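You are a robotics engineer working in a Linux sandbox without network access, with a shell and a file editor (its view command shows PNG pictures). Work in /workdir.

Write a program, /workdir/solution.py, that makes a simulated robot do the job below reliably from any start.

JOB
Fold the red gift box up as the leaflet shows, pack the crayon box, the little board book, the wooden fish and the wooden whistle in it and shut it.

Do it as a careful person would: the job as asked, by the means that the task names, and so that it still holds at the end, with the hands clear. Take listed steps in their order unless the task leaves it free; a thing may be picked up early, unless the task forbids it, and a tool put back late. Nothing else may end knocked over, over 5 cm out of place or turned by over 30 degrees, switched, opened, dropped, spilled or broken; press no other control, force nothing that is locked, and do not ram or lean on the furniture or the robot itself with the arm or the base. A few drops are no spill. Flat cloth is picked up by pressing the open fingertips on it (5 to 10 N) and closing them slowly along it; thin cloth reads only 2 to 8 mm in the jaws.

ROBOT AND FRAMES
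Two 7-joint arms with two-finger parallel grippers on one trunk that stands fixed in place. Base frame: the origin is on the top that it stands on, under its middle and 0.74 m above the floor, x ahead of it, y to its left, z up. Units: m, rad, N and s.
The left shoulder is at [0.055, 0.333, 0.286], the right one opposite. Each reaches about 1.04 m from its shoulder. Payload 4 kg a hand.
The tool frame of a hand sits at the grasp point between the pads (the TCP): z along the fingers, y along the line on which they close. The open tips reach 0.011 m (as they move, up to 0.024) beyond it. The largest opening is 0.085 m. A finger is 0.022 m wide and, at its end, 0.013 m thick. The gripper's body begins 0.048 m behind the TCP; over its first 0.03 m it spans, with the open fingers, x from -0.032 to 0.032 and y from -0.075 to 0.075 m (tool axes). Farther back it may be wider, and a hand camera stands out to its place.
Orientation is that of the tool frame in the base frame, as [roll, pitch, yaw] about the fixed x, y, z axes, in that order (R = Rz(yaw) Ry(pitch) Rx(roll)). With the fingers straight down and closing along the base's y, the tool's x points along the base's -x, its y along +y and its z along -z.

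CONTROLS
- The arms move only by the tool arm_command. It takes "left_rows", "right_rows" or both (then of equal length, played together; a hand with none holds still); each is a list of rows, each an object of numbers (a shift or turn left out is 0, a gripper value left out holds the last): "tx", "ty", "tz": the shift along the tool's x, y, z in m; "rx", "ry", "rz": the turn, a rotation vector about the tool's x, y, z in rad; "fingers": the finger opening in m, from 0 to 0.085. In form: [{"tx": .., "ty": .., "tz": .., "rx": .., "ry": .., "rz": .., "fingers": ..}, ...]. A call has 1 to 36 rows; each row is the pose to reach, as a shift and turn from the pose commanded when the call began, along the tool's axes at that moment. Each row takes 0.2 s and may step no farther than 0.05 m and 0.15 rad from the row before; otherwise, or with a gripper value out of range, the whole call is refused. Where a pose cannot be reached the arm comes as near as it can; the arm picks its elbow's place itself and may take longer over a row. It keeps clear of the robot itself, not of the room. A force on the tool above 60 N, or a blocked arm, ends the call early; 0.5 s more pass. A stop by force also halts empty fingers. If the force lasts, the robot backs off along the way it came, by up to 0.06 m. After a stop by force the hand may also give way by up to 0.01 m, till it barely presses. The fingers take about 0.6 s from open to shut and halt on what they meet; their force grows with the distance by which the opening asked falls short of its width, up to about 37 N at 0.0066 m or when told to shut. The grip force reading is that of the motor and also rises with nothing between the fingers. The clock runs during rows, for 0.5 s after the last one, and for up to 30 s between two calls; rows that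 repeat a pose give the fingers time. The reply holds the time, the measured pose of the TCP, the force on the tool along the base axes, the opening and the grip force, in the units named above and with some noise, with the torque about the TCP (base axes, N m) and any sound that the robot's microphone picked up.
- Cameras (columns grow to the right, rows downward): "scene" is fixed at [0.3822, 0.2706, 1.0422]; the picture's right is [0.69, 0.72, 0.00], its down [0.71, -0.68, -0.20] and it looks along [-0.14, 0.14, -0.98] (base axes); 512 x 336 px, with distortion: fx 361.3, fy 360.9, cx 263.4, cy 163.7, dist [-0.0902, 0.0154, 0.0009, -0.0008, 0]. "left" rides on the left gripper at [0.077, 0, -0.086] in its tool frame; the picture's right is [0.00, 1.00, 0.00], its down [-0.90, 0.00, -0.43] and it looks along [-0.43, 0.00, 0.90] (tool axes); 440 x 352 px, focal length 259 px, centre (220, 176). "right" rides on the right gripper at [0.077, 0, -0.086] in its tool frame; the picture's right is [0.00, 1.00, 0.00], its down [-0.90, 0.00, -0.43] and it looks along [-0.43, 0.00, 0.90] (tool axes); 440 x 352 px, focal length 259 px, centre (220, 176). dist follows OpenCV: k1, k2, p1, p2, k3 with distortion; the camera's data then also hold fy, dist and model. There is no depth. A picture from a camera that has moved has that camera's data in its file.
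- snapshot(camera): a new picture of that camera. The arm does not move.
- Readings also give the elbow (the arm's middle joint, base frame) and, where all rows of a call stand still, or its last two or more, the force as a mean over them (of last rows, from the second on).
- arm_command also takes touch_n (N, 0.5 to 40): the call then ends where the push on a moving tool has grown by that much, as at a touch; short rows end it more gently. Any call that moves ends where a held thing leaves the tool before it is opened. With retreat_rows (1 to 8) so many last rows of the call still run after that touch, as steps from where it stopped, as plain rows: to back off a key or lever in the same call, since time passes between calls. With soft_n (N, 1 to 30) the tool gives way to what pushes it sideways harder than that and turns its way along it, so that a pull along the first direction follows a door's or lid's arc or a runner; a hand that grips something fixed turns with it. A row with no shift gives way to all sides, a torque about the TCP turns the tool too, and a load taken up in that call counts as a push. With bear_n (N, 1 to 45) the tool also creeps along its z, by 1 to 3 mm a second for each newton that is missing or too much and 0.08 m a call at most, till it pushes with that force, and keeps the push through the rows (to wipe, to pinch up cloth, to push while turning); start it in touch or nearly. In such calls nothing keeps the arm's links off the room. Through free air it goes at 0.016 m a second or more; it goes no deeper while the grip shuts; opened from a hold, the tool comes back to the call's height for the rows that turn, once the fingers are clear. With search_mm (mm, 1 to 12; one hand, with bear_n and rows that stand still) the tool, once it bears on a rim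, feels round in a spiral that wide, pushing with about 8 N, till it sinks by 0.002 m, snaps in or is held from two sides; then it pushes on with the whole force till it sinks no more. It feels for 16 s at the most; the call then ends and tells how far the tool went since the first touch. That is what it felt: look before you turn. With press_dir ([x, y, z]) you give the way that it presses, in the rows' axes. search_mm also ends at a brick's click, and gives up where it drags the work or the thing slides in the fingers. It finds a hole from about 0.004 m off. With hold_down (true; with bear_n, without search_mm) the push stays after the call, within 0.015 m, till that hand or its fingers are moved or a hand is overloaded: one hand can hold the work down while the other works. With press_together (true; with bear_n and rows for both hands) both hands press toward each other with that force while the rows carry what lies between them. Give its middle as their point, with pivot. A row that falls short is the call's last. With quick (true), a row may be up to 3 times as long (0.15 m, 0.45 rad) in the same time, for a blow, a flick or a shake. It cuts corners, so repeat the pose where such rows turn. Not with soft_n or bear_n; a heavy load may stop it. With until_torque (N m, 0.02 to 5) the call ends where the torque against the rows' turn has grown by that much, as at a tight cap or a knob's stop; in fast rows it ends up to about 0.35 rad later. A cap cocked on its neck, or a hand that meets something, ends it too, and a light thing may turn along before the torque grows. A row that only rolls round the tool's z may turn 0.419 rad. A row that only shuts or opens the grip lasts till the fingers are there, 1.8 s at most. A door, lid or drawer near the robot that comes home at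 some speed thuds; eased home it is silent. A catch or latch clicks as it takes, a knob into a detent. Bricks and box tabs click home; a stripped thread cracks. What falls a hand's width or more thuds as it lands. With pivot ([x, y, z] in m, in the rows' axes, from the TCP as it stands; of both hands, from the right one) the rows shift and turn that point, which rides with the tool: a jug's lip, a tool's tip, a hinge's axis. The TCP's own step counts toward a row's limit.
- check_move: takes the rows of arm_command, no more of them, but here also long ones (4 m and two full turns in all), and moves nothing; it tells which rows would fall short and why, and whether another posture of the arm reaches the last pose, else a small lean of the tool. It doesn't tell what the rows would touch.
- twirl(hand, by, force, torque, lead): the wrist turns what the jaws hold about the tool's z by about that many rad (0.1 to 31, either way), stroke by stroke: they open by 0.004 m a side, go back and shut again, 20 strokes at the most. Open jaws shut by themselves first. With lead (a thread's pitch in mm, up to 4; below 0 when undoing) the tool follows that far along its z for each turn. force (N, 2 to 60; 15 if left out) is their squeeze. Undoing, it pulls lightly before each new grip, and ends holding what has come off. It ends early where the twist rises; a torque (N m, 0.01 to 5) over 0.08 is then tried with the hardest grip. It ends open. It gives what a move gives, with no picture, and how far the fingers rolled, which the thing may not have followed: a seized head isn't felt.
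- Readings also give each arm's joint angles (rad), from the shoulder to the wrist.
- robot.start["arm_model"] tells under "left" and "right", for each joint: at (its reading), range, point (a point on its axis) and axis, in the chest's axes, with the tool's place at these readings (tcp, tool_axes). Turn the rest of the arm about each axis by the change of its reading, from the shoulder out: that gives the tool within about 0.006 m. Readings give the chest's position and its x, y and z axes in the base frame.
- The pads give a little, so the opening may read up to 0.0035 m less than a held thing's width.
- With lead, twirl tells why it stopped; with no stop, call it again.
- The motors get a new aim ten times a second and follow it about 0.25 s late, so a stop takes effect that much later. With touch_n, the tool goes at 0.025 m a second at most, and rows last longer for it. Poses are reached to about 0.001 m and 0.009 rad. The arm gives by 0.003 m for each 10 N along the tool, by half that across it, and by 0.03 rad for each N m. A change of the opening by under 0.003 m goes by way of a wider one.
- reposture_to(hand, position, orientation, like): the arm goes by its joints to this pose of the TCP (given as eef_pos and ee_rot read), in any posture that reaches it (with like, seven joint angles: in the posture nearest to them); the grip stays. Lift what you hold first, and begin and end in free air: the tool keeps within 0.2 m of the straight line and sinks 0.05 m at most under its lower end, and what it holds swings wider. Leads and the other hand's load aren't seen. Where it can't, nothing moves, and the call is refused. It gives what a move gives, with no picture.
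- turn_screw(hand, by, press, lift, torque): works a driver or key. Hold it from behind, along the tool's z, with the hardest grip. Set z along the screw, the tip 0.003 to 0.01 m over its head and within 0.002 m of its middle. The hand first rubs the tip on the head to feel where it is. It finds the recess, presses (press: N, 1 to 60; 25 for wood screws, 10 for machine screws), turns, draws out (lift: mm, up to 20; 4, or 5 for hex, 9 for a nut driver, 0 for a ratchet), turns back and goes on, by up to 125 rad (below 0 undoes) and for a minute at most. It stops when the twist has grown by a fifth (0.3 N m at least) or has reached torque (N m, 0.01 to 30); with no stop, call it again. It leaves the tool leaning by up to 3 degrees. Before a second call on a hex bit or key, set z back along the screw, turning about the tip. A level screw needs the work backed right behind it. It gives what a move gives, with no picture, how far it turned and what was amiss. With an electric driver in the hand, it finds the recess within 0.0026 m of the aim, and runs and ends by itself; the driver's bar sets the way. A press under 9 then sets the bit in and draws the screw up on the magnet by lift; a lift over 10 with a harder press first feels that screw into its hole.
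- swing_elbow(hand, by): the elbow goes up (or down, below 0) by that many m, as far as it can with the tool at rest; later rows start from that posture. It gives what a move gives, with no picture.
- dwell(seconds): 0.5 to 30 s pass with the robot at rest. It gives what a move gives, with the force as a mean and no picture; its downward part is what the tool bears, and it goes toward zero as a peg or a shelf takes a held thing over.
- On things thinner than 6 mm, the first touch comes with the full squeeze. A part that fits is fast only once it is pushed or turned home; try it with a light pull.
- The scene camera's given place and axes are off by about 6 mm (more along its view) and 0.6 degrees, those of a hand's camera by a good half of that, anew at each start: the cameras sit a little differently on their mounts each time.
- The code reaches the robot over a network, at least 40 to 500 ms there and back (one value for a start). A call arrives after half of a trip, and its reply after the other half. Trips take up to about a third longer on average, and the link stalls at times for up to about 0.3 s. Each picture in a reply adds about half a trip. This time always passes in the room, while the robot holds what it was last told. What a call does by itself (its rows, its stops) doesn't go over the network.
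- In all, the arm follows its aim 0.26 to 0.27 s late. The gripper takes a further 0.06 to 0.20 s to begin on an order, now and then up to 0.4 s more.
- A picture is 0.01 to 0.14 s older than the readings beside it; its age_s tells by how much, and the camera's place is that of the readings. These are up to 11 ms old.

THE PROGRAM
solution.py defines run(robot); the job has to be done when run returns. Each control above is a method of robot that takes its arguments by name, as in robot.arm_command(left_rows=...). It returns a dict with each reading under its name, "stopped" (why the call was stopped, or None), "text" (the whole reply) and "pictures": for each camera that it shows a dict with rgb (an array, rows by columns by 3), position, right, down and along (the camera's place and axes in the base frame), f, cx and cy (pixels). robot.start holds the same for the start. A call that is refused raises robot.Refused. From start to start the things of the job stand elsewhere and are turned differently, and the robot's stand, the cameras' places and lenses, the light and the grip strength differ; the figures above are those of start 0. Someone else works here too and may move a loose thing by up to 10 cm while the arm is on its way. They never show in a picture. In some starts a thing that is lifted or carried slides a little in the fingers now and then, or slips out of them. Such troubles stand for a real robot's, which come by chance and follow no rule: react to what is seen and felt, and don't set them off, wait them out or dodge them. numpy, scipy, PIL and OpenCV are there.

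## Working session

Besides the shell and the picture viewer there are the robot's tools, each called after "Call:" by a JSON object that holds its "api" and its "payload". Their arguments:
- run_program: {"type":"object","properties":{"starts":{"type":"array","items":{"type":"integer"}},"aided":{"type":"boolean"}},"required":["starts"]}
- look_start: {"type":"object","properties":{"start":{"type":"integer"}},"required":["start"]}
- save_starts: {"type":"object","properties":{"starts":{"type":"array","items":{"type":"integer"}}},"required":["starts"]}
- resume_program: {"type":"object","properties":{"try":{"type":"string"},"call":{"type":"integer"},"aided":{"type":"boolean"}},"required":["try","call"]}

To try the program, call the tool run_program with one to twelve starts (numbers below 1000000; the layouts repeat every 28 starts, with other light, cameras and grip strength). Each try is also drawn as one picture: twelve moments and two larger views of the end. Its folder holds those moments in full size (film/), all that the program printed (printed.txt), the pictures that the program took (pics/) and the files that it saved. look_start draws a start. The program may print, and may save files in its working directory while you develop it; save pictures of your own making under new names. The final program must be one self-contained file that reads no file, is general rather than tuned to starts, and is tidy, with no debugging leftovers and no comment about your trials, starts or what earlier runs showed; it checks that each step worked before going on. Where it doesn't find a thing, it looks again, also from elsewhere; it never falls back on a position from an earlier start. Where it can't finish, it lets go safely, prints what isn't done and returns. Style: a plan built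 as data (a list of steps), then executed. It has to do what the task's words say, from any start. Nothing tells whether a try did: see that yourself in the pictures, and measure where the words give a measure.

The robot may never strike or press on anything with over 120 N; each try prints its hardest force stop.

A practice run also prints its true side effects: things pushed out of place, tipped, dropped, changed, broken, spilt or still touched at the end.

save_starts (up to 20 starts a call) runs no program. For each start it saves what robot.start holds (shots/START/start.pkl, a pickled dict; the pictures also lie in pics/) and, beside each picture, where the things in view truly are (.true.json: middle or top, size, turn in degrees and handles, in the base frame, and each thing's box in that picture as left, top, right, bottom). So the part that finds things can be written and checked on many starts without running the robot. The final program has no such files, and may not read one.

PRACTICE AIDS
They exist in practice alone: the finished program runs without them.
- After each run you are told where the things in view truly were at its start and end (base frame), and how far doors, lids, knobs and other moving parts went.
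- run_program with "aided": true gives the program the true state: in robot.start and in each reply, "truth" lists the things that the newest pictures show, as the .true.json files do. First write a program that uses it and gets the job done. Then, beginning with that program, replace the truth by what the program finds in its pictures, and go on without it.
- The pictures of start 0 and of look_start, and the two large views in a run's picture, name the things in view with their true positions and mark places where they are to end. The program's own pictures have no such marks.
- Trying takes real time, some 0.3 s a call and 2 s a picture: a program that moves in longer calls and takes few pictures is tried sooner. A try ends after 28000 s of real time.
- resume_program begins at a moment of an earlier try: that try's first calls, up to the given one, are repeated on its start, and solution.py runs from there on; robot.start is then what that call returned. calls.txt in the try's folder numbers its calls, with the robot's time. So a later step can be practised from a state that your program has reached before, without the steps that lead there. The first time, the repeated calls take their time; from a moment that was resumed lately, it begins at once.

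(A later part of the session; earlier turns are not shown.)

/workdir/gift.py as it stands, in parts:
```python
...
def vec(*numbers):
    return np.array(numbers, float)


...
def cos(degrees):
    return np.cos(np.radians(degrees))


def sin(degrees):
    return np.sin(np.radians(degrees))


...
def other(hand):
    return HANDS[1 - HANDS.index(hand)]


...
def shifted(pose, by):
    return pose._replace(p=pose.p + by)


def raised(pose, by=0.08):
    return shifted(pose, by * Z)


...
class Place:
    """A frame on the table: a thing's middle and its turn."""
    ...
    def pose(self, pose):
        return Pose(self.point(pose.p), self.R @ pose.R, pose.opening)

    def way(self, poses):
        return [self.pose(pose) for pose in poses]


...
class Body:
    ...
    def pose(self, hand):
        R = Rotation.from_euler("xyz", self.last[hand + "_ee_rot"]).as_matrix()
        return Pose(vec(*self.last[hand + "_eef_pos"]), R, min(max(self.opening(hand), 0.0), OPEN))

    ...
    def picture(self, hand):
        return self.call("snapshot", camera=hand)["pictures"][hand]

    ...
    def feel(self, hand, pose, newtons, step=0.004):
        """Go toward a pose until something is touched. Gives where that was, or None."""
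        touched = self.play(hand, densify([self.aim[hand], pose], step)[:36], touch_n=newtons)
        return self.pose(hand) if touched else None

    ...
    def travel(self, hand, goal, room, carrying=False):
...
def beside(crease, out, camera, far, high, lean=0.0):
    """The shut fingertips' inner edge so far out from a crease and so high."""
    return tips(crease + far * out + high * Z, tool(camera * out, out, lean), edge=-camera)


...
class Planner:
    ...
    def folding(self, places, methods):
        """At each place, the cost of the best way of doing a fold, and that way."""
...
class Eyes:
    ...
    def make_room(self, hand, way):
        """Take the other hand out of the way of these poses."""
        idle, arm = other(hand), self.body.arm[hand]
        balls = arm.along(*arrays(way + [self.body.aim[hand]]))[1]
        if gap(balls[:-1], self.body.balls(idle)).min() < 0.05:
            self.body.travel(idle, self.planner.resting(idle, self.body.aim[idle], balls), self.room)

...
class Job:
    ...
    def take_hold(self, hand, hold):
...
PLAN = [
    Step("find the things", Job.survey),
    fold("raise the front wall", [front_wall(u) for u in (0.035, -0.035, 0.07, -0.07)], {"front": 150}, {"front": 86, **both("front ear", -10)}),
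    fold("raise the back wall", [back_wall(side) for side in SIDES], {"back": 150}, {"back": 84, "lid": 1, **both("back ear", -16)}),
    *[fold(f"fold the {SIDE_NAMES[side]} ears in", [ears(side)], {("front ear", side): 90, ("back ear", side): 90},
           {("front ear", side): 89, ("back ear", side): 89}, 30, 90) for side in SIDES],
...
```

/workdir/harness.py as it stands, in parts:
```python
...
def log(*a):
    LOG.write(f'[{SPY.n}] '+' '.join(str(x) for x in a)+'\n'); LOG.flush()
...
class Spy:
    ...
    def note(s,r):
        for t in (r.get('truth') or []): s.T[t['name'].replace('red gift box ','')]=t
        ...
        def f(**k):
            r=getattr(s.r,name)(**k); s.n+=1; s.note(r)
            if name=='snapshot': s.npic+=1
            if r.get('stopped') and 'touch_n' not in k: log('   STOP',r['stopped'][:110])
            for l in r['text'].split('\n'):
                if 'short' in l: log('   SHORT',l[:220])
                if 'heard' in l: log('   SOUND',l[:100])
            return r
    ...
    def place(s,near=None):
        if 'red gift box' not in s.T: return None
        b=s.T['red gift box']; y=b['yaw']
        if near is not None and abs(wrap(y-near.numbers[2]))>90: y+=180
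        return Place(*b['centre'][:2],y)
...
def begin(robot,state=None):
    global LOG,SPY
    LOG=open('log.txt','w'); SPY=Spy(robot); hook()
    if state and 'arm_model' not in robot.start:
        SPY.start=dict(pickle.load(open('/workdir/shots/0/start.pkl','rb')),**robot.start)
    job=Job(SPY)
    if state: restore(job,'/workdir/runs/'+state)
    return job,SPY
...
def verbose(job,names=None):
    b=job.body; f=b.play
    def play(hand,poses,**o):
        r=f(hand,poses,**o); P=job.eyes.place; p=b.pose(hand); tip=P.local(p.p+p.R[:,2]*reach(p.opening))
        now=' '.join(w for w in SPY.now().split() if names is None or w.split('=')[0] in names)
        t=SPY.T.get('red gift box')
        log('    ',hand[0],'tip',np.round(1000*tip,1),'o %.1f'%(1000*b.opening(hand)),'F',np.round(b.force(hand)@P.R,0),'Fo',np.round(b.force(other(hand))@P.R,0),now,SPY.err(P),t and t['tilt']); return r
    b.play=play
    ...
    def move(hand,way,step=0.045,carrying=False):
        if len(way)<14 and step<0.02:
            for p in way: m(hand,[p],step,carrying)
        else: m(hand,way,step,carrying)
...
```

Call:
{"api": "run_program", "payload": {"starts": [24,0], "aided": true}}

```text
start 24: the program ran to its end; ended at 1276 s after 412 calls; force stops 0; side effects: none; picture: runs/059_start24/film.png
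truly, at the start (base frame, m): red gift box middle [0.237, -0.106, 0.002], turned 101.0 degrees; crayon box middle [0.267, 0.136, 0.009], turned -35.0 degrees; red gift box inside top [0.234, -0.107, 0.003], turned 101.0 degrees; little board book middle [0.087, 0.101, 0.009], turned -121.0 degrees; wooden fish middle [0.274, 0.302, 0.009], turned 110.0 degrees; wooden whistle middle [-0.005, 0.179, 0.009], turned -171.0 degrees; red gift box front wall middle [0.324, -0.089, 0.002], turned to 0.0 degrees (shut 90.0, open 0.0); red gift box left front ear middle [0.347, -0.207, 0.002], turned to -0.0 degrees (shut 90.0, open 0.0); red gift box right front ear middle [0.299, 0.03, 0.002], turned to -0.0 degrees (shut 90.0, open 0.0); red gift box left outer wall middle [0.263, -0.231, 0.002], turned to -0.0 degrees (shut 90.0, open 0.0); red gift box left wall top middle [0.269, -0.264, 0.002], turned to 0.0 degrees (shut 90.0, open 0.0); red gift box right outer wall middle [0.212, 0.02, 0.002], turned to -0.0 degrees (shut 90.0, open 0.0); red gift box left inner wall middle [0.276, -0.295, 0.002], turned to 0.0 degrees (shut 90.0, open 0.0); red gift box right wall top middle [0.206, 0.052, 0.002], turned to -0.0 degrees (shut 90.0, open 0.0); red gift box back wall middle [0.151, -0.123, 0.002], turned to -0.0 degrees (shut 90.0, open 0.0); red gift box right inner wall middle [0.199, 0.083, 0.002], turned to 0.0 degrees (shut 90.0, open 0.0)
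truly, at the end (base frame, m): red gift box middle [0.212, 0.149, 0.002], turned 166.0 degrees; crayon box middle [0.26, 0.147, 0.012], turned -106.0 degrees; red gift box inside top [0.211, 0.145, 0.003], turned 166.0 degrees; little board book middle [0.06, 0.112, 0.009], turned -112.0 degrees; wooden fish middle [0.274, 0.302, 0.009], turned 110.0 degrees; wooden whistle middle [-0.005, 0.179, 0.009], turned -171.0 degrees; red gift box tuck flap middle [0.203, 0.112, 0.2], turned to 0.7 degrees (shut 90.0, open 0.0); red gift box lid middle [0.201, 0.101, 0.117], turned to 6.7 degrees (shut 90.0, open 0.0); red gift box right lid wing middle [0.095, 0.127, 0.119], turned to 1.2 degrees (shut 90.0, open 0.0); red gift box left lid wing middle [0.306, 0.074, 0.119], turned to -1.3 degrees (shut 90.0, open 0.0); red gift box right wall top middle [0.12, 0.172, 0.061], turned to 81.1 degrees (shut 90.0, open 0.0); red gift box left wall top middle [0.305, 0.127, 0.061], turned to 80.6 degrees (shut 90.0, open 0.0); red gift box back wall middle [0.199, 0.092, 0.031], turned to 91.1 degrees (shut 90.0, open 0.0); red gift box front wall middle [0.226, 0.206, 0.031], turned to 90.2 degrees (shut 90.0, open 0.0); red gift box right inner wall middle [0.124, 0.171, 0.033], turned to 98.1 degrees (shut 90.0, open 0.0); red gift box left inner wall middle [0.301, 0.127, 0.033], turned to 98.6 degrees (shut 90.0, open 0.0)
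truly, parts that move: red gift box front wall turns from 90 (shut) to 0 (open) degrees: 0 at the start, 0 to 142.8 on the way, 90.2 at the end; red gift box left front ear turns from 90 (shut) to 0 (open) degrees: -0 at the start, -18.2 to 151.7 on the way, 89.5 at the end; red gift box right front ear turns from 90 (shut) to 0 (open) degrees: -0 at the start, -18.2 to 153.6 on the way, 89.5 at the end; red gift box left outer wall turns from 90 (shut) to 0 (open) degrees: -0 at the start, -0 to 90.4 on the way, 89.6 at the end; red gift box left wall top turns from 90 (shut) to 0 (open) degrees: 0 at the start, 0 to 93.4 on the way, 80.6 at the end; red gift box right outer wall turns from 90 (shut) to 0 (open) degrees: -0 at the start, -0.1 to 90.4 on the way, 89.6 at the end; red gift box left inner wall turns from 90 (shut) to 0 (open) degrees: 0 at the start, 0 to 109.2 on the way, 98.6 at the end; red gift box right wall top turns from 90 (shut) to 0 (open) degrees: -0 at the start, -0.6 to 89.9 on the way, 81.1 at the end
Could not fold the left ears in: the card did not stay folded
Could not roll the left wall over its ears and lock it: the wall's tabs did not click home
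Could not pack the crayon box: the crayon box is not seen in the box
Could not pack the crayon box: the box is not where it was
Could not pack the crayon box: the right hand did not get to its place
FAILED at 7 pack the crayon box

start 0: the program ran to its end; ended at 586 s after 169 calls; force stops 0; side effects: none; picture: runs/059_start0/film.png
truly, at the start (base frame, m): red gift box middle [0.251, 0.256, 0.002], turned 70.0 degrees; crayon box middle [0.234, 0.566, 0.009], turned -124.0 degrees; red gift box inside top [0.247, 0.257, 0.003], turned 70.0 degrees; little board book middle [0.336, 0.578, 0.009], turned 30.0 degrees; wooden fish middle [0.36, 0.793, 0.009], turned 17.0 degrees; wooden whistle middle [0.139, 0.643, 0.009], turned -100.0 degrees; red gift box left front ear middle [0.292, 0.113, 0.002], turned to -0.0 degrees (shut 90.0, open 0.0); red gift box front wall middle [0.334, 0.227, 0.002], turned to 0.0 degrees (shut 90.0, open 0.0); red gift box left outer wall middle [0.208, 0.135, 0.002], turned to -0.0 degrees (shut 90.0, open 0.0); red gift box left wall top middle [0.197, 0.105, 0.002], turned to 0.0 degrees (shut 90.0, open 0.0); red gift box right front ear middle [0.373, 0.341, 0.002], turned to -0.0 degrees (shut 90.0, open 0.0); red gift box left inner wall middle [0.186, 0.074, 0.002], turned to 0.0 degrees (shut 90.0, open 0.0); red gift box right outer wall middle [0.294, 0.377, 0.002], turned to -0.0 degrees (shut 90.0, open 0.0); red gift box left back ear middle [0.128, 0.171, 0.002], turned to 0.0 degrees (shut 90.0, open 0.0); red gift box right inner wall middle [0.315, 0.438, 0.002], turned to 0.0 degrees (shut 90.0, open 0.0); red gift box back wall middle [0.167, 0.286, 0.002], turned to -0.0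 degrees (shut 90.0, open 0.0)
truly, at the end (base frame, m): red gift box middle [0.193, 0.141, 0.003], turned -151.0 degrees; crayon box middle [0.234, 0.566, 0.009], turned -124.0 degrees; red gift box inside top [0.194, 0.138, 0.004], turned -151.0 degrees; little board book middle [0.336, 0.578, 0.009], turned 30.0 degrees; wooden fish middle [0.36, 0.793, 0.009], turned 17.0 degrees; wooden whistle middle [0.139, 0.643, 0.009], turned -100.0 degrees; red gift box tuck flap middle [0.319, -0.085, 0.005], turned to 0.5 degrees (shut 90.0, open 0.0); red gift box lid middle [0.278, -0.012, 0.003], turned to 2.6 degrees (shut 90.0, open 0.0); red gift box right lid wing middle [0.184, -0.066, 0.003], turned to 0.5 degrees (shut 90.0, open 0.0); red gift box left lid wing middle [0.374, 0.04, 0.003], turned to 0.1 degrees (shut 90.0, open 0.0); red gift box back wall middle [0.236, 0.064, 0.002], turned to -1.3 degrees (shut 90.0, open 0.0); red gift box right back ear middle [0.129, 0.006, 0.002], turned to 0.2 degrees (shut 90.0, open 0.0); red gift box left back ear middle [0.341, 0.124, 0.002], turned to 0.0 degrees (shut 90.0, open 0.0); red gift box front wall middle [0.163, 0.195, 0.032], turned to 85.7 degrees (shut 90.0, open 0.0); red gift box right front ear middle [0.055, 0.139, 0.031], turned to -9.0 degrees (shut 90.0, open 0.0); red gift box right outer wall middle [0.081, 0.079, 0.003], turned to -0.5 degrees (shut 90.0, open 0.0)
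truly, parts that move: red gift box left front ear turns from 90 (shut) to 0 (open) degrees: -0 at the start, -21.3 to -0 on the way, -9 at the end; red gift box front wall turns from 90 (shut) to 0 (open) degrees: 0 at the start, 0 to 143.9 on the way, 85.7 at the end; red gift box left outer wall turns from 90 (shut) to 0 (open) degrees: -0 at the start, -1.3 to 0.1 on the way, -1.1 at the end; red gift box left wall top turns from 90 (shut) to 0 (open) degrees: 0 at the start, -0.4 to 0.4 on the way, 0.4 at the end; red gift box right front ear turns from 90 (shut) to 0 (open) degrees: -0 at the start, -21.3 to -0 on the way, -9 at the end; red gift box left inner wall turns from 90 (shut) to 0 (open) degrees: 0 at the start, 0 to 0.9 on the way, 0.7 at the end; red gift box right outer wall turns from 90 (shut) to 0 (open) degrees: -0 at the start, -0.5 to 0.4 on the way, -0.5 at the end; red gift box left back ear turns from 90 (shut) to 0 (open) degrees: 0 at the start, 0 to 0.1 on the way, 0 at the end
Could not raise the back wall: the card did not stay folded
Could not raise the back wall: the card did not stay folded
Could not raise the back wall: the card did not stay folded
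FAILED at 2 raise the back wall
```

```bash
cd /workdir; ls -la runs/059_start0 | head -12; W=200 ./lg 2 'fit q|SOUND|left the tool'
```

```text
total 30560
drwxr-xr-x  4 agent agent     4096 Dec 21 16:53 .
drwxr-xr-x 66 agent agent     4096 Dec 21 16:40 ..
-rw-r--r--  1 agent agent     3776 Jan  1  1970 calls.txt
drwxr-xr-x  2 agent agent     4096 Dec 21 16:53 film
-rw-r--r--  1 agent agent  1654108 Jan  1  1970 film.png
-rw-r--r--  1 agent agent     4200 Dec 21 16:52 log.txt
-rw-r--r--  1 agent agent 29078138 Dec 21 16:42 overview.gz
drwxr-xr-x  2 agent agent     4096 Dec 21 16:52 pics
-rw-r--r--  1 agent agent      212 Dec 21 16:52 printed.txt
-rw-r--r--  1 agent agent      122 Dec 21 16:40 solution.py
-rw-r--r--  1 agent agent   257729 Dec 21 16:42 state_0.pkl
== /workdir/runs/059_start0
[0] STEP 0 find the things
[22] spot_toy crayon box [ 0.2323 0.565 57. ] err 1.8 -0.9 yaw 1 scores [0.55 0.51] 
[22] spot_toy board book [ 0.3343 0.577 30. ] err 2.0 -0.0 yaw 0 scores [0.59 0.61] 
[22] spot_toy wooden fish [ 0.3653 0.793 18. ] err -5.0 1.6 yaw 1 scores [0.73 0.77] 
[22] spot_toy wooden whistle [ 0.1373 0.644 81. ] err -0.7 -1.9 yaw 1 scores [0.52 0.7 ] 
[37] survey [ 0.2492 0.2555 70.3736] e -1.0 1.5 0.4 sides [(180, 0.28), (0, 0.42), (90, 0.84)] (29s)
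[37] END 0 True cpu 29 pics 14 t 97
[37] STEP 1 raise the front wall
[37] destination 0.00 right 6 -> [ 0.2742 0.1305 70.3736] 
[48] look [ 0.27 0.213 68.81 ] e -0.9 0.2 -0.2 | | T 
[48] bring_box [ 0.2695 0.2132 68.8102] left cost 0.11 lying 0.00 (9s)
[51] check_box q=1.00 d=[0.2 0.4] 0.2 e -0.9 0.2 -0.2 
[59] feel_edge [ 0.7327 -0.3802 0.1959] 
[62] wait 25 lfe=-21 fw=144 rfe=-21 
[72] look [ 0.268 0.216 69.24 ] e -1.0 0.2 0.2 | | T lfe=-9 fw=86 rfe=-9 
[72] END 1 True cpu 13 pics 19 t 234
[72] STEP 2 raise the back wall
[72] destination 0.15 right 15 -> [ 0.1934 0.1411 -150.7602] (8s)
[74] check_box q=0.96 d=[-0.6 0.3] -0.1 e -1.0 0.2 0.2 
[77] nip right 0.0028 
[89] look [ 0.191 0.14 -150.723] e 0.5 -0.5 0.3 | | T 
[89] bring_box [ 0.1914 0.1402 -150.7229] right cost 0.13 lying 0.09 (10s)
[91] check_box q=0.92 d=[-0.2 0.1] -0.2 e 0.5 -0.5 0.3 
[101] feel_edge [ 2.8176 -5.1918 0.3959] 
[104] wait 30 
[111] look [ 0.192 0.14 -150.69 ] e 0.3 -0.5 0.3 | | T 
[111] PRINT Could not raise the back wall: the card did not stay folded
[117] look [ 0.192 0.14 -150.708] e 0.2 -0.4 0.3 | | T 
[117] destination 0.21 (7s)
[117] bring_box [ 0.1916 0.1402 -150.7081] right cost 0.12 lying 0.08 (7s)
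[119] check_box q=0.92 d=[-0.2 -0.3] 0.0 e 0.2 -0.4 0.3 
[128] feel_edge [ 1.7411 -2.3766 0.4959] 
[131] wait 30 
[139] look [ 0.192 0.14 -150.759] e 1.5 -0.2 0.2 | | T 
[139] PRINT Could not raise the back wall: the card did not stay folded
[145] look [ 0.192 0.14 -150.762] e 1.4 -0.0 0.2 | | T 
[145] destination 0.20 (7s)
[145] bring_box [ 0.1918 0.1404 -150.7623] right cost 0.12 lying 0.08 (7s)
[148] check_box q=0.91 d=[-0.8 -0.5] -0.0 e 1.4 -0.0 0.2 
[157] feel_edge [ 0.033 -0.0743 0.2959] 
[160] wait 30 l=3 
[167] look [ 0.192 0.141 -150.895] e 1.1 -0.3 0.1 | | T 
[167] PRINT Could not raise the back wall: the card did not stay folded
[169] END 2 False cpu 46 pics 35 t 586
== /workdir/runs/059_start24
[0] STEP 0 find the things
[22] spot_toy crayon box [ 0.2634 0.1366 144. ] err -3.3 -1.6 yaw -1 scores [0.6 0.54] 
[22] spot_toy board book [ 0.0834 0.1026 60. ] err 0.4 -3.9 yaw 1 scores [0.54 0.59] 
[22] spot_toy wooden fish [ 0.2714 0.3076 108. ] err -6.2 -0.7 yaw -2 scores [0.71 0.76] 
[22] spot_toy wooden whistle [0.0004 0.1806 9. ] err -5.6 -0.8 yaw 0 scores [0.5 0.55] 
[33] survey [ 0.2371 -0.1064 101.4376] e -0.4 -0.0 0.4 sides [(180, 0.33), (0, 0.37), (90, 0.39)] (28s)
[33] END 0 True cpu 28 pics 14 t 86
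[33] STEP 1 raise the front wall
[33] destination 0.12 left 3 -> [ 0.2371 -0.1564 101.4376] 
[45] look [ 0.23 -0.157 98.569] e -0.7 0.6 -0.4 | | T 
[45] bring_box [ 0.2295 -0.1568 98.5692] left cost 0.11 lying 0.06 (9s)
[48] check_box q=0.98 d=[ 1.1 -1.2] 0.2 e -0.7 0.6 -0.4 
[56] feel_edge [0.6027 0.1183 0.1959] 
[59] wait 25 fw=143 lfe=-18 rfe=-18 
[67] look [ 0.229 -0.157 98.581] e -0.7 0.9 -0.4 | | T fw=85 lfe=-7 rfe=-7 
[67] END 1 True cpu 13 pics 19 t 209
[67] STEP 2 raise the back wall
[67] destination 0.92 left 16 -> [ 0.2292 -0.1818 -51.4194] (9s)
[71] check_box q=0.88 d=[ 1.2 -0.2] 0.1 e -0.7 0.9 -0.4 
[74] nip left 0.0026 
[85] look [ 0.23 -0.183 -51.499] e 1.3 0.2 -0.5 | | T 
[85] bring_box [ 0.2299 -0.1829 -51.4987] left cost 0.67 lying 0.25 (11s)
[87] check_box q=0.98 d=[-0.4 1.1] -0.0 e 1.3 0.2 -0.5 
[96] feel_edge [ 0.2838 0.1905 -6.7 ] 
[99] wait 30 bw=148 rbe=-28 lbe=-28 tf=4 
[106] look [ 0.228 -0.183 -51.145] e 0.4 -0.1 -0.1 | | T bw=88 rbe=-13 lbe=-13 
[106] END 2 True cpu 14 pics 25 t 340
[106] STEP 3 fold the right ears in
[106] destination 0.70 left 7 -> [ 0.2532 -0.0334 8.8549] (8s)
[109] check_box q=0.95 d=[-0.9 -0.1] 0.1 e 0.4 -0.1 -0.1 
[112] nip left 0.0028 
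[121] look [ 0.251 -0.034 8.907] e -0.2 0.4 -0.1 | | T bw=78 
[121] bring_box [ 0.2507 -0.0336 8.9072] right cost 0.47 lying 0.24 (10s)
[124] check_box q=0.82 d=[1.1 0.3] 0.1 e -0.2 0.4 -0.1 
[127] nip left 0.0029 
[131] wait 10 fw=90 rbe=147 
[136] wait 10 rfe=153 rbe=87 
[146] look [ 0.251 -0.034 8.646] e 0.9 -0.5 -0.4 | | T fw=85 rfe=91 
[146] END 3 True cpu 15 pics 31 t 464
[146] STEP 4 fold the left ears in
[146] destination 0.42 left 18 -> [ 0.276 -0.1593 178.6458] (10s)
[149] check_box q=0.98 d=[-0.1 0.4] 0.0 e 0.9 -0.5 -0.4 
[152] nip left 0.0028 
[163] look [ 0.277 -0.159 178.554] e -0.5 0.4 -0.4 | | T 
[163] bring_box [ 0.2775 -0.1594 178.5544] right cost 0.16 lying 0.26 (13s)
[165] check_box q=0.84 d=[-1. -0.7] -0.0 e -0.5 0.4 -0.4 
[168] nip left 0.0028 
[171] wait 10 fw=90 lbe=146 
[175] wait 10 lfe=152 lbe=86 
[185] look [ 0.275 -0.16 178.817] e -0.1 0.1 -0.2 | | T fw=86 lfe=90 
[185] PRINT Could not fold the left ears in: the card did not stay folded
[187] look [ 0.275 -0.16 178.798] e -0.4 0.0 -0.2 | | T 
[187] END 4 True cpu 23 pics 39 t 592
[187] STEP 5 roll the right wall over its ears and lock it
[187] destination 1.40 left 19 -> [ 0.2754 -0.06 -1.2021] (16s)
[190] check_box q=1.00 d=[-1.1 -0.1] -0.0 e -0.4 0.0 -0.2 
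[193] nip left 0.0029 
[205] look [ 0.276 -0.06 -1.06 ] e 0.5 -0.1 -0.1 | | T 
[205] bring_box [ 0.2765 -0.0602 -1.0595] right cost 1.14 lying 0.26 (18s)
[207] check_box q=0.95 d=[ 0.2 -0.8] -0.1 e 0.5 -0.1 -0.1 
[210] nip left 0.0030 
[223] feel_edge [-1.3638 0.2398 -3.7 ] 
[228] wait 3 fw=90 row=90 rwt=77 bw=88 riw=103 rbe=90 
[242] look [ 0.276 -0.06 -1.142] e 0.7 -0.2 -0.1 | | T rwt=81 riw=98 
[242] END 5 True cpu 23 pics 45 t 745
[242] STEP 6 roll the left wall over its ears and lock it
[242] destination 1.36 left 18 -> [ 0.2507 -0.0102 168.8577] (19s)
[245] check_box q=0.89 d=[1.5 2.4] 0.9 e 0.7 -0.2 -0.1 
[248] nip left 0.0030 
[259] look [ 0.251 -0.012 169.062] e 0.1 1.6 0.1 | | T 
[259] bring_box [ 0.2506 -0.0116 169.0619] left cost 1.13 lying 0.22 (22s)
[262] check_box q=0.98 d=[-0.7 -0.4] -1.2 e 0.1 1.6 0.1 
[265] nip right 0.0025 
[277] feel_edge [-1.7276 0.1562 -3.7 ] 
[282] wait 3 low=90 lwt=71 liw=109 lbe=90 
[287] PRINT Could not roll the left wall over its ears and lock it: the wall's tabs did not click home
[300] look [ 0.249 -0.012 169.161] e 0.4 1.9 0.2 | lt=87 | T lwt=80 liw=100 
[300] END 6 True cpu 26 pics 51 t 897
[300] STEP 7 pack the crayon box
[300] bring_box [ 0.2493 -0.0118 169.1613] right cost 0.00 lying 0.01 
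[303] spot_toy crayon box [ 0.2684 0.1346 144. ] err 1.9 -0.3 yaw -1 scores [0.73 0.73] 
[306] holds True 0.0459 
[309] check_box q=0.79 d=[-1.7 -1.3] -0.2 e 0.4 1.9 0.2 
[309] holds True 0.0459 
[318] look [ 0.258 -0.013 168.548] e -0.5 1.5 0.5 | | T 
[320] toy_in_box crayon box None score 0.39 true [-0.0501 0.0047 0.012 ] 
[320] PRINT Could not pack the crayon box: the crayon box is not seen in the box
[324] look [ 0.258 -0.014 168.38 ] e -0.8 2.5 0.4 | | T 
[326] toy_in_box crayon box None score 0.48 true [-0.0501 0.0047 0.012 ] 
[329] spot_toy crayon box [ 0.3083 -0.0302 81. ] err 3.8 2.9 yaw 3 scores [0.64 0.66] 
[329] drawing 0.83 right lean 25 by [-0.06 0.1039 0. ] 
[332] spot_toy crayon box [ 0.3063 -0.0342 78. ] err 8.0 2.0 yaw 0 scores [0.67 0.67] 
[339] spot_toy crayon box [ 0.2919 0.0304 81. ] err 0.1 3.0 yaw 2 scores [0.62 0.61] 
[339] drawing 0.47 left lean 10 by [-0.0104 0.0591 0. ] 
[341] spot_toy crayon box [ 0.2879 0.0324 78. ] err -1.1 -1.4 yaw -1 scores [0.6 0.48] 
[347] spot_toy crayon box none scores [0.43 0.46] 
[349] spot_toy crayon box [ 0.2697 0.0897 12. ] err 0.8 -12.1 yaw -67 scores [0.44 0.49] 
[349] drawing 0.39 right lean 10 by [0.03 0.052 0. ] 
[352] spot_toy crayon box [ 0.2727 0.0697 81. ] err 8.2 1.0 yaw 2 scores [0.7 0.72] 
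[352] destination 0.00 right 4 -> [ 0.2333 -0.0886 168.3804] (8s)
[354] FAILED check_box q=0.09 d=[-0.2 -2. ] -0.0 e -52.5 67.3 3.4
[354] PRINT Could not pack the crayon box: the box is not where it was
[366] look [ 0.224 0.064 164.085] e 0.7 0.2 0.1 | | T 
[369] toy_in_box crayon box None score 0.26 true [-0.0431 -0.0092 0.012 ] (6s)
[372] spot_toy crayon box none scores [0.44 0.46] 
[374] spot_toy crayon box [ 0.2731 0.0697 72. ] err -9.5 1.2 yaw 0 scores [0.63 0.64] 
[374] drawing 0.57 right lean 10 by [-0.045 0.0779 0. ] 
[377] spot_toy crayon box [ 0.2701 0.0557 72. ] err 4.7 2.7 yaw 0 scores [0.56 0.52] 
[384] spot_toy crayon box [ 0.2728 0.1207 81. ] err -17.6 4.1 yaw 3 scores [0.54 0.56] 
[384] drawing 0.42 right lean 10 by [0.0282 0.0103 0. ] 
[387] spot_toy crayon box [ 0.2678 0.0977 81. ] err 5.9 2.8 yaw 3 scores [0.62 0.66] 
[387] drawing 0.47 right lean 10 by [0.0104 0.0591 0. ] 
[389] spot_toy crayon box none scores [0.55 0.46] 
[392] spot_toy crayon box [ 0.2722 0.1248 81. ] err -21.5 2.9 yaw 3 scores [0.54 0.57] 
[392] drawing 0.41 right lean 10 by [-0.023 0.0193 0. ] 
[397] spot_toy crayon box [ 0.2472 0.0958 66. ] err 5.1 1.4 yaw -2 scores [0.49 0.69] 
[397] drawing 0.47 right lean 10 by [0.0104 0.0591 0. ] 
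[399] spot_toy crayon box [ 0.2522 0.0988 66. ] err 0.3 4.7 yaw -2 scores [0.59 0.52] 
[407] spot_toy crayon box [ 0.2629 0.1424 78. ] err 1.2 2.2 yaw 2 scores [0.56 0.53] 
[407] destination 0.01 right 4 -> [ 0.2493 -0.011 164.0853] 
[410] PRINT Could not pack the crayon box: the right hand did not get to its place
[412] END 7 False cpu 82 pics 82 t 1276
```

```bash
cd /workdir && ls -la --time-style=full-iso runs/059_start24 runs/059_start0 | awk '{print $5,$7,$9}' | cut -c1-60; grep -E "SOUND|fit q" runs/059_start24/log.txt | sed -n '10,60p' | cut -c1-150; head -30 runs/059_start0/calls.txt
```

```text
  
  
4096 16:53:16.888306925 .
4096 16:40:41.128275250 ..
3776 00:00:00.000000000 calls.txt
4096 16:53:16.832306923 film
1654108 00:00:00.000000000 film.png
4200 16:52:49.184305764 log.txt
29078138 16:42:37.404280123 overview.gz
4096 16:52:38.882506086 pics
212 16:52:49.184305764 printed.txt
122 16:40:40.948360107 solution.py
257729 16:42:37.412280123 state_0.pkl
258429 16:45:30.812287391 state_1.pkl
  
  
  
4096 17:10:11.592349454 .
4096 16:40:41.128275250 ..
9512 00:00:00.000000000 calls.txt
4096 17:10:11.496349450 film
1617320 00:00:00.000000000 film.png
9763 17:09:21.416347351 log.txt
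29361183 16:42:26.940279684 overview.gz
4096 17:08:58.066540624 pics
384 17:09:21.416347351 printed.txt
122 16:40:41.138519769 solution.py
277982 16:42:26.956279685 state_0.pkl
278576 16:44:52.400285781 state_1.pkl
279856 16:47:46.960293097 state_2.pkl
280123 16:51:01.024301231 state_3.pkl
279267 16:54:25.032309781 state_4.pkl
278246 16:58:23.788319788 state_5.pkl
278292 17:02:22.076329775 state_6.pkl
[106]       fit q=0.61 mis=33371 b=67 rbe=9 lbe=4
[106]       fit q=0.59 mis=45486 b=16 l=12
[121]       fit q=0.98 mis=2714 b=79
[146]       fit q=0.97 mis=3014 rfe=93 b=77
[146]       fit q=0.94 mis=3497 rfe=46 b=78 rbe=42
[146]       fit q=0.91 mis=4096 rfe=7 b=78
[146]       fit q=0.93 mis=3392 rfe=7 b=78
[146]       fit q=0.94 mis=3603 rfe=93 b=78
[163]       fit q=0.97 mis=1736 b=76
[185]       fit q=0.93 mis=3768 b=78
[185]       fit q=0.88 mis=5383 lfe=46 b=78
[185]       fit q=0.87 mis=6004 b=77
[185]       fit q=0.89 mis=5406 b=77
[185]       fit q=0.96 mis=3321 b=78
[187]       fit q=0.94 mis=3112 b=77
[187]       fit q=0.90 mis=4683 b=78
[187]       fit q=0.93 mis=3535 b=77
[187]       fit q=0.95 mis=2767 b=77
[187]       fit q=0.93 mis=3622 b=77
[205]       fit q=0.98 mis=1195 b=77
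[230]    SOUND heard: click, click
[242]       fit q=0.98 mis=1644 
[242]       fit q=0.99 mis=1651 ro=89 ri=37
[242]       fit q=0.91 mis=6772 ro=-17 rt=-20
[259]       fit q=0.97 mis=2362 
[300]       fit q=0.95 mis=2397 lt=87
[300]       fit q=0.94 mis=2379 lo=87
[300]       fit q=0.86 mis=7771 lo=-21 lt=-24 li=-13
[310]    SOUND heard: click, click
[318]       fit q=0.92 mis=5011 
[324]       fit q=0.96 mis=4758 
[360]       fit q=0.13 mis=27163 b=100 l=11
[360]       fit q=0.98 mis=4335 
[366]       fit q=0.98 mis=4881 
1 1.1 s arm_command
2 2.4 s arm_command
3 4.0 s arm_command
4 4.2 s snapshot
5 7.1 s arm_command
6 7.5 s snapshot
7 10.3 s arm_command
8 10.6 s snapshot
9 13.5 s arm_command
10 13.7 s snapshot
11 16.6 s arm_command
12 16.9 s snapshot
13 18.2 s arm_command
14 18.5 s snapshot
15 21.5 s arm_command
16 21.8 s snapshot
17 24.7 s arm_command
18 25.0 s snapshot
19 27.8 s arm_command
20 28.2 s snapshot
21 31.1 s arm_command
22 31.4 s snapshot
23 54.4 s swing_elbow
24 60.4 s arm_command
25 61.9 s swing_elbow
26 68.0 s arm_command
27 69.0 s arm_command
28 69.3 s snapshot
29 70.7 s swing_elbow
30 76.6 s arm_command
```

```bash
cd /workdir && cat parts/5_sight.py
```

```text
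# ------------------------------------------------------------------------------------------------ seeing
LENS_DOUBT = vec(0.004, 0.004, 0.005, 0.008, 0.008, 0.008, 0.02)  # a hand camera's shift, turn (rad) and scale


def disk(radius):
    return cv2.getStructuringElement(cv2.MORPH_ELLIPSE, (2 * radius + 1, 2 * radius + 1))


def morph(mask, operation, radius):
    return cv2.morphologyEx(mask.astype(np.uint8), operation, disk(radius)) > 0


class Picture:
    """A hand camera's picture, its pixels sorted by what they show."""

    def __init__(self, data, lens, robot_balls, robot_radii):
        self.lens, self.position, self.f = lens, vec(*data["position"]), data["f"]
        self.axes, self.centre = np.array([data["right"], data["down"], data["along"]]).T, vec(data["cx"], data["cy"])
        rgb = cv2.GaussianBlur(np.float32(data["rgb"]), (0, 0), 0.7) + 4
        tint = rgb / rgb.mean(-1, keepdims=True)
        pale = (np.ptp(tint, axis=-1) < 0.3) & (rgb.mean(-1) > 70)
        if pale.mean() > 0.03:
            rgb /= np.median(tint[pale], 0).astype(np.float32)
        self.hue, self.saturation, value = np.moveaxis(cv2.cvtColor(rgb, cv2.COLOR_RGB2HSV), -1, 0)
        self.seen = ~self.robot_mask((value < 62) & (self.saturation < 0.35), robot_balls, robot_radii)
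        self.floor = self.coloured((14, 45))
        self.plain = (self.saturation < 0.2) & (cv2.morphologyEx(np.log(value), cv2.MORPH_GRADIENT, disk(1)) < 0.13)
        self.red = (rgb[..., 0] - 2 * rgb[..., 1] + rgb[..., 2]) / rgb.sum(-1) > 0.17
        self.gay = morph(morph((self.saturation > 0.22) & ~self.red, cv2.MORPH_OPEN, 1), cv2.MORPH_CLOSE, 4)
        gaps, _ = ndimage.label(~self.red)
        self.card = self.red | (np.bincount(gaps.ravel()) < 500)[gaps]
        beyond = ndimage.distance_transform_edt(~self.card) - ndimage.distance_transform_edt(self.card)
        self.beyond = cv2.GaussianBlur(beyond - 0.5 * np.sign(beyond), (0, 0), 0.8)

    def robot_mask(self, dark, balls, radii):
        dark[:int(self.centre[1])] = False
        mask = morph(morph(dark, cv2.MORPH_OPEN, 2), cv2.MORPH_DILATE, 9).astype(np.uint8)
        ring = np.array([heading(angle) for angle in range(0, 360, 30)])
        for ball, radius in zip(balls, radii):
            sight = unit(ball - self.position)
            if (ball - self.position) @ self.axes[:, 2] > 1.5 * radius:
                side = unit(np.cross(sight, self.axes[:, 1]))
                outline = self.pixels(ball + 1.15 * radius * ring @ np.array([side, np.cross(sight, side), sight]))
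                cv2.fillConvexPoly(mask, np.int32(outline), 1)
        return mask > 0

    def coloured(self, hues):
        return (self.hue > hues[0]) & (self.hue < hues[1]) & (self.saturation > 0.27)

    def pixels(self, points):
        local = ((points - self.position) @ self.axes - self.lens[:3]) @ matrix(self.lens[3:6])
        return self.centre + self.f * (1 + self.lens[6]) * local[..., :2] / np.maximum(local[..., 2:], 1e-3)

    def at(self, image, pixels):
        """A mask's values at pixels, and False outside the picture."""
        column, row = np.moveaxis(np.round(pixels).astype(int), -1, 0)
        inside = (column >= 2) & (column < image.shape[1] - 2) & (row >= 2) & (row < image.shape[0] - 2)
        return image[row * inside, column * inside] & inside

    def faces(self, place, angles):
        """Each panel's turn and shift in the base frame, for the one of its two faces that this picture shows."""
        faces = {}
        for name, (R, p) in folded(angles).items():
            R, p = place.R @ R, place.point(p)
            faces[name] = R, p + THICK * R[:, 2] * ((self.position - p) @ R[:, 2] > 0)
        return faces

    def silhouette(self, faces):
        mask = np.zeros(self.card.shape, np.uint8)
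        for name, (R, p) in faces.items():
            cv2.fillPoly(mask, [np.int32(np.clip(self.pixels(CARD[name].outline @ R.T + p), -4000, 4000) * 16)], 1, shift=4)
        return mask > 0

    def contour(self, place, angles):
        """For each panel, the points of its rim that lie on the card's silhouette and in plain view."""
        faces = self.faces(place, angles)
        outside = ~morph(self.silhouette(faces), cv2.MORPH_CLOSE, 2) & self.seen
        chosen = {}
        for name, (R, p) in faces.items():
            points, normals = RIMS[name]
            pixels = self.pixels(points @ R.T + p)
            outward = unit(self.pixels((points + 0.001 * normals) @ R.T + p) - pixels)
            chosen[name] = points[self.at(self.seen, pixels - 3 * outward) & self.at(outside, pixels + 2.5 * outward)]
        return chosen

    def errors(self, place, angles, contour):
        """How many pixels the contour's points lie beyond the red that the picture shows."""
        points = np.concatenate([contour[name] @ R.T + p for name, (R, p) in self.faces(place, angles).items()])
        return ndimage.map_coordinates(self.beyond, self.pixels(points).T[::-1], order=1, mode="nearest")


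def share(pictures, points, masks):
    """At each point, the share of the pictures with it in view in which it lies on the mask; and their number."""
    hits, views = np.zeros(points.shape[:-1]), np.zeros(points.shape[:-1])
    for picture, mask in zip(pictures, masks):
        pixels = picture.pixels(points)
        hits += picture.at(mask & picture.seen, pixels)
        views += picture.at(picture.seen, pixels)
    return hits / np.maximum(views, 1), views


def search_card(pictures, near, radius, angles):
    """The place within a radius of a point at which the card covers the most red and the least else."""
    steps = np.arange(-radius, radius + 0.001, 0.02)
    places = np.array([(near[0] + x, near[1] + y, yaw) for x in steps for y in steps for yaw in range(0, 360, 10)])
    red, views = share(pictures, at_places(places, card_points(angles, rims=False)[::2]), [p.card for p in pictures])
    return Place(*places[np.argmax(((red - 0.4) * (views > 0)).sum(1))])


def fit_card(pictures, place, angles, doubts, lenses=(), place_doubt=0.05):
    """Bring the card's silhouette onto the pictures by its place, the angles in doubt and any lenses given.

    Gives the place, the angles and the share of the silhouette that then lies on an edge of the red.
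    """
    first = np.r_[place.numbers, [angles.get(name, 0.0) for name in doubts], np.ravel(lenses)]
    doubt = np.r_[place_doubt, place_doubt, 400 * place_doubt, list(doubts.values()), np.tile(LENS_DOUBT, len(lenses))]

    def unpack(offsets):
        numbers = first + offsets * doubt
        for lens, values in zip(lenses, numbers[3 + len(doubts):].reshape(-1, 7)):
            lens[:] = values
        return Place(*numbers[:3]), {**angles, **dict(zip(doubts, numbers[3:]))}

    def errors(offsets):
        state = unpack(offsets)
        return np.concatenate([picture.errors(*state, contour) for picture, contour in zip(pictures, contours)])

    offsets = np.zeros(len(first))
    for scale in (14, 10, 7, 5, 3.5, 2.5, 2, 1.5, 1.2, 1, 1):
        state = unpack(offsets)
        contours = [picture.contour(*state) for picture in pictures]
        error = errors(offsets)
        slope = np.array([(errors(offsets + step) - error) / 0.01 for step in 0.01 * np.eye(len(first))]).T
        weight = 0.25 / scale / (1 + (error / (1.5 * scale)) ** 2) ** 2
        offsets -= np.linalg.solve(slope.T * weight @ slope + np.eye(len(first)), slope.T * weight @ error + offsets)
    error = errors(offsets)
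    return *unpack(offsets), (np.abs(error) < 2.5).sum() / max(len(error), 25)


def mismatch(pictures, place, angles):
    """How many pixels are red and not the card's, or the card's and not red."""
    return sum(morph((picture.silhouette(picture.faces(place, angles)) != picture.card) & picture.seen, cv2.MORPH_OPEN, 1).sum()
               for picture in pictures)


def grid(low, high, cell, z=0.0):
    """The points (rows along x, columns along y, 3) of a level grid."""
    xs, ys = (np.arange(low[k], high[k], cell) for k in (0, 1))
    return np.stack(np.broadcast_arrays(xs[:, None], ys[None], z), -1)


def stamp(outline, yaw, cell, half):
    """A flat outline, turned, as a mask of 2 * half + 1 cells each way."""
    mask = np.zeros((2 * half + 1, 2 * half + 1), np.uint8)
    corners = (outline @ turn(Z, yaw).T)[:, 1::-1] / cell + half
    return cv2.fillPoly(mask, [np.int32(np.round(corners * 16))], 1, shift=4) > 0


def search_toy(pictures, masks, name, points, handicap, turn_step):
    """The place on a grid at which a toy's outline best fills the masks and shows its colour; and how well.

    The grid lies under the toy. A point of it is filled where the masks cover it both there and at the toy's top.
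    """
    cell, top = points[1, 0, 0] - points[0, 0, 0], points + (TOY_HEIGHT - 0.001) * Z
    colour = np.float32(share(pictures, top, [picture.coloured(TOYS[name].hues) for picture in pictures])[0])
    filled = np.float32(np.minimum(share(pictures, top, masks)[0], share(pictures, points + 0.001 * Z, masks)[0]))
    best = -np.inf, None
    for yaw in range(0, 360, turn_step):
        inside = stamp(TOYS[name].outline, yaw, cell, int(0.06 / cell))
        ring = morph(inside, cv2.MORPH_DILATE, max(2, round(0.005 / cell))) & ~inside
        kernel = np.float32(inside / inside.sum() - ring / ring.sum())
        own, solid = (cv2.filter2D(image, -1, kernel, borderType=cv2.BORDER_CONSTANT) for image in (colour, filled))
        score = np.minimum(0.25 * own + 0.75 * solid, 3 * own) - handicap
        if score.max() > best[0]:
            best = score.max(), Place(*points.reshape(-1, 3)[np.argmax(score), :2], yaw)
    return best[::-1]
```

```bash
cd /workdir && ls runs/059_start0/film; sed -n 88,112p runs/059_start0/calls.txt | tr '\n' ';'; cat vt.py; cat parts/6_room.py
```

```text
00_0s.png
01_22s.png
02_61s.png
03_91s.png
04_124s.png
05_153s.png
06_205s.png
07_250s.png
08_295s.png
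09_402s.png
10_485s.png
11_586s.png
88 287.0 s arm_command;89 287.3 s snapshot;90 294.1 s arm_command;91 294.4 s snapshot;92 296.3 s arm_command;93 297.7 s arm_command;94 299.3 s arm_command;95 303.8 s arm_command;96 305.2 s swing_elbow;97 306.2 s arm_command;98 307.6 s arm_command;99 309.4 s arm_command;100 310.4 s arm_command;101 311.9 s arm_command;102 315.9 s arm_command;103 319.5 s arm_command;104 350.2 s dwell;105 354.1 s arm_command;106 355.3 s arm_command;107 356.8 s arm_command;108 359.2 s arm_command;109 359.5 s snapshot;110 365.7 s arm_command;111 365.9 s snapshot;112 371.1 s arm_command;from gift import *
from util import pics,truth,sheet,load
np.set_printoptions(precision=4,suppress=True,linewidth=200)
POSTS=np.array([(x,y,z) for x,y in ((0,0),(.058,.333),(.058,-.333)) for z in np.arange(0.02,.36,.04)])
def mk(run):
    lens={h:np.zeros(7) for h in HANDS}; raw=pics(run)
    P=[Picture(d,lens[d['hand']],POSTS,np.full(len(POSTS),.048)) for d in raw]
    for p,d in zip(P,raw): p.rgb=d['rgb']; p.hand=d['hand']
    return P,lens
def draw(p,place,angles,k=2):
    im=cv2.resize(p.rgb,None,fx=k,fy=k,interpolation=cv2.INTER_CUBIC); m=cv2.resize(p.seen.astype(np.uint8),None,fx=k,fy=k)>0; im[~m]=im[~m]//2+np.uint8([0,0,60])
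    c=p.contour(place,angles)
    for name,(R,t) in p.faces(place,angles).items():
        for q in p.pixels(c[name]@R.T+t): cv2.circle(im,tuple(np.int32(((q+.5)*k-.5)*8)),8,(0,255,255),-1,cv2.LINE_AA,3)
    return im
# ------------------------------------------------------------------------------------------------ the room
TABLE_DEPTH = 0.70  # from the table's free side to the side along the wall
TALL = 0.28  # whatever else stands on the table is taken to be this high
CELL = 0.01


class Room:
    """The table, the wall behind it, what else stands on it, and the things of the job."""

    def __init__(self, posts):
        self.posts, self.points = posts, grid((-0.6, -1.3), (1.1, 1.3), CELL)
        self.sides, self.things, self.toys = [], None, None
        self.apart = np.zeros(self.points.shape[:2])

    def outline_table(self, pictures):
        """The table's sides as (outward normal, distance): those where the floor shows, and the far one."""
        floor = share(pictures, self.points, [picture.floor for picture in pictures])[0] > 0.35
        plain = share(pictures, self.points, [picture.plain for picture in pictures])[0] > 0.5
        brink = floor & morph(plain & ~floor, cv2.MORPH_DILATE, 2) & morph(~floor, cv2.MORPH_DILATE, 1)
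        slope = unit(np.stack(np.gradient(ndimage.gaussian_filter(1.0 * floor - plain, 2)), -1))[brink]

        def longest(angles, depth):
            best = 0, None, None
            for angle in angles:
                out = heading(angle)
                at = np.sort(self.points[brink][slope @ out[:2] > 0.8] @ out)
                at = at[(at > (self.posts @ out).max() + 0.02) & (at < (self.posts @ out).min() + depth)]
                votes = np.searchsorted(at, at + 1.5 * CELL) - np.arange(len(at))
                if len(at) and votes.max() > best[0]:
                    best = votes.max(), angle, at[np.argmax(votes)]
            return best

        votes, angle, distance = longest(np.arange(0, 360, 0.5), TABLE_DEPTH)
        if votes < 25:
            raise Failed("the table's edge was not seen")
        self.sides = [(heading(angle + 180), TABLE_DEPTH - distance), (heading(angle), distance)]
        ends = [longest([angle + side], np.inf) for side in (90, -90)]
        self.sides += [(heading(angle), distance) for votes, angle, distance in ends if votes > 15]

    def find_others(self, pictures, ours):
        """Mark where the table is not seen to be bare, except at the points of the job's own things."""
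        plain, views = share(pictures, self.points, [picture.plain for picture in pictures])
        from_posts = norm(self.points[:, :, None] - self.posts).min(-1)
        bare = (plain > 0.5) | (from_posts < 0.075) | (views == 0) & (from_posts < 0.16) | (self.inside(self.points) < 0.025)
        bare |= cKDTree(ours[:, :2]).query(self.points[..., :2], distance_upper_bound=0.03)[0] < 0.025
        blobs, _ = ndimage.label(~bare, np.ones((3, 3)))
        others = morph(~bare & (np.bincount(blobs.ravel()) > 5)[blobs], cv2.MORPH_CLOSE, 4)
        self.apart = CELL * ndimage.distance_transform_edt(~others)

    def put(self, card, toys):
        """Note where the points of the card and of the toys on the table now are."""
        self.things, self.toys = cKDTree(np.concatenate([card, *toys])), cKDTree(np.concatenate([[9 * Z], *toys]))

    def from_toys(self, points):
        return np.minimum(self.toys.query(points, distance_upper_bound=0.06)[0], 0.06)

    def inside(self, points):
        """How far points lie inside the table's outline."""
        return np.min([distance - points @ out for out, distance in self.sides], 0)

    def from_others(self, points):
        """How far points are from the wall and from whatever is no part of the job."""
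        cells = (points[..., :2] - self.points[0, 0, :2]) / CELL
        level = ndimage.map_coordinates(self.apart, cells.reshape(-1, 2).T, order=1, mode="nearest").reshape(cells.shape[:-1])
        distance = np.hypot(level, np.maximum(points[..., 2] - TALL, 0))
        return np.minimum(distance, self.sides[0][1] - points @ self.sides[0][0]) if self.sides else distance

    def clearance(self, balls):
        """How far each ball of an arm is from the table and all that is on it."""
        distance = np.minimum(self.from_others(balls), balls[..., 2])
        if self.things is not None:
            low = balls[..., 2] < self.things.maxes[2] + 0.1
            distance[low] = np.minimum(distance[low], self.things.query(balls[low], distance_upper_bound=0.1)[0])
        return distance - RADII
```

View /workdir/runs/059_start0/film.png

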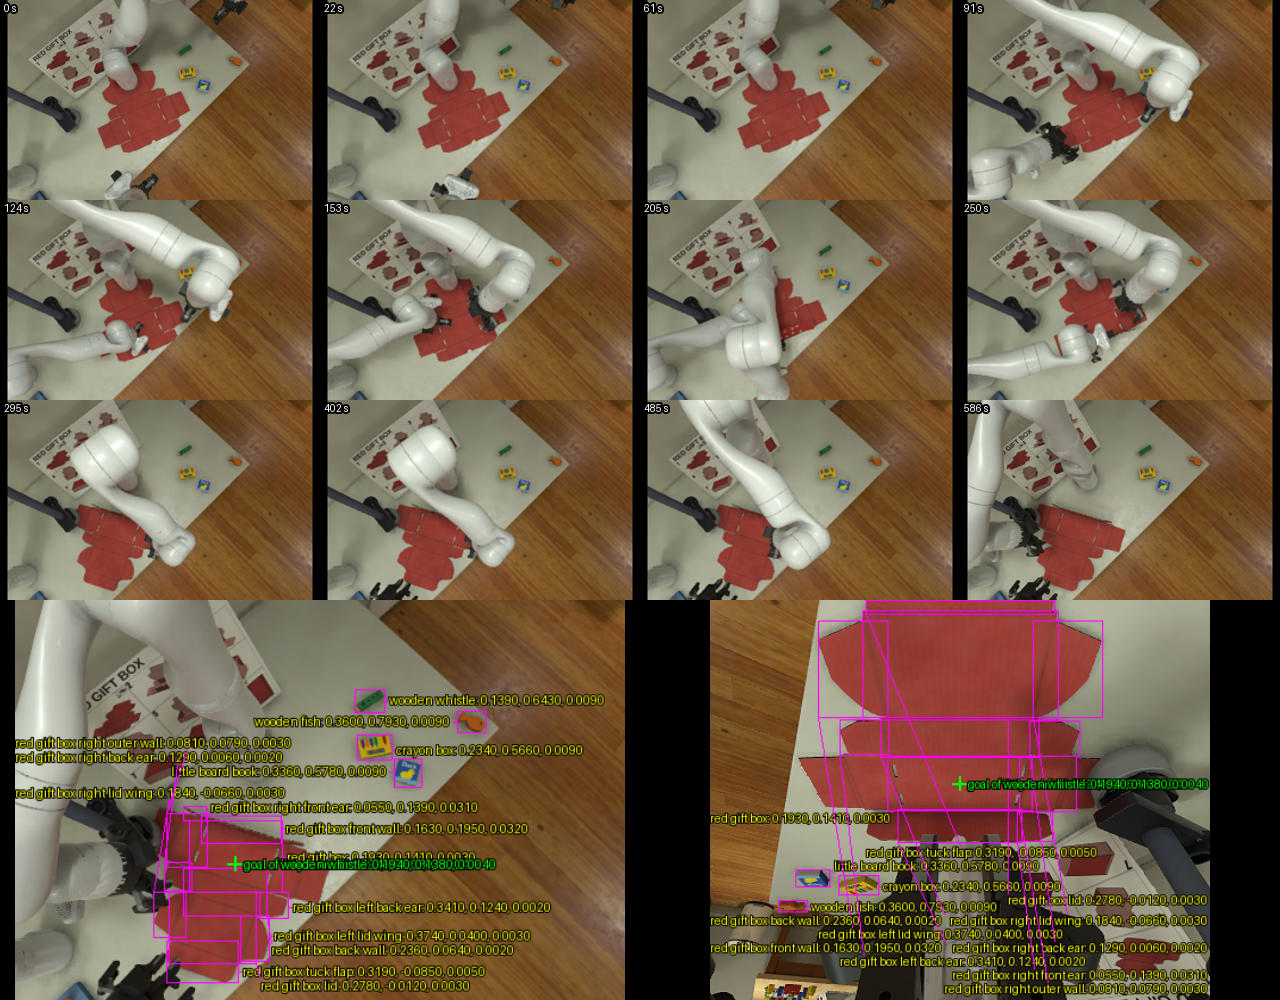

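```bash
cd /workdir && cat > solution.py <<'E'
import sys; sys.path.insert(0,'/workdir')
from harness import *
def run(robot):
    job,spy=begin(robot,'059_start0/state_1.pkl'); b=job.body; e=job.eyes
    e.place=Place(0.1914,0.1402,-150.7229); e.note()
    c,ch=job.planner.folding(e.place.numbers[None],G.PLAN[2].methods); f=ch[0]; w=f.worker; h=other(w); P=e.place
    log('hold',f.hold.way[1].p,w)
    e.make_room(h,P.way(f.hold.way)); job.take_hold(h,f.hold)
    st=f.strokes[0]; side=np.sign(f.hold.way[1].p[0]); crease=vec(side*0.05,0.059,0)
    b.travel(w,P.pose(st[0].way[0]),job.room); b.move(w,P.way(st[0].way))
    b.picture(w)
    verbose(job,['bw','l','tf','row','low'])
    def at(r,a,lean=0,dz=0.0005): return P.pose(raised(beside(crease,Y,1,r*cos(a),r*sin(a),lean),dz))
    low=at(0.2353,0,0,-0.005); t=b.feel(w,low,3); dz=t.p[2]-at(0.2353,0,0,0).p[2]; log('level',dz)
    for up in (0.0003,0.0008):
        b.move(w,[at(0.2353,0,0,dz+0.004)]); b.move(w,[at(0.2353,0,0,dz+up)])
        log('feel edge, up',up); b.feel(w,at(0.2193,0,0,dz+up),2,0.002)
        b.move(w,[at(0.2353,0,0,dz+0.002)])
    for pre in (3,6,9):
        log('PRELOAD',pre)
        b.move(w,[at(0.2353,0,0,dz+0.0006)]); b.move(w,[at(0.2263-pre/1000,0,0,dz+0.0006)],0.004)
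        for a in (2,5,10,16): b.move(w,[at(0.2263-pre/1000-0.0001*a,a,a/4,dz)],0.02)
        b.move(w,[at(0.2263-pre/1000,3,0,dz),at(0.2353,0,0,dz+0.004)],0.02)
    for n in (6,):
        log('BEAR',n)
        b.move(w,[at(0.227,0,0,dz+0.0006)])
        d=(b.aim[w].R.T@(P.R@-Y)).tolist()
        b.play(w,[b.aim[w]]*6,bear_n=n,press_dir=d)
        for k in range(3):
            a=b.aim[w]; b.play(w,[shifted(a,P.R@vec(0,-0.0003*j*k,0.004*j)) for j in range(1,6)],bear_n=n,press_dir=d)
        b.move(w,[at(0.2263-0.004,3,0,dz),at(0.2353,0,0,dz+0.004)],0.02)
E
```

```text
(no output)
```

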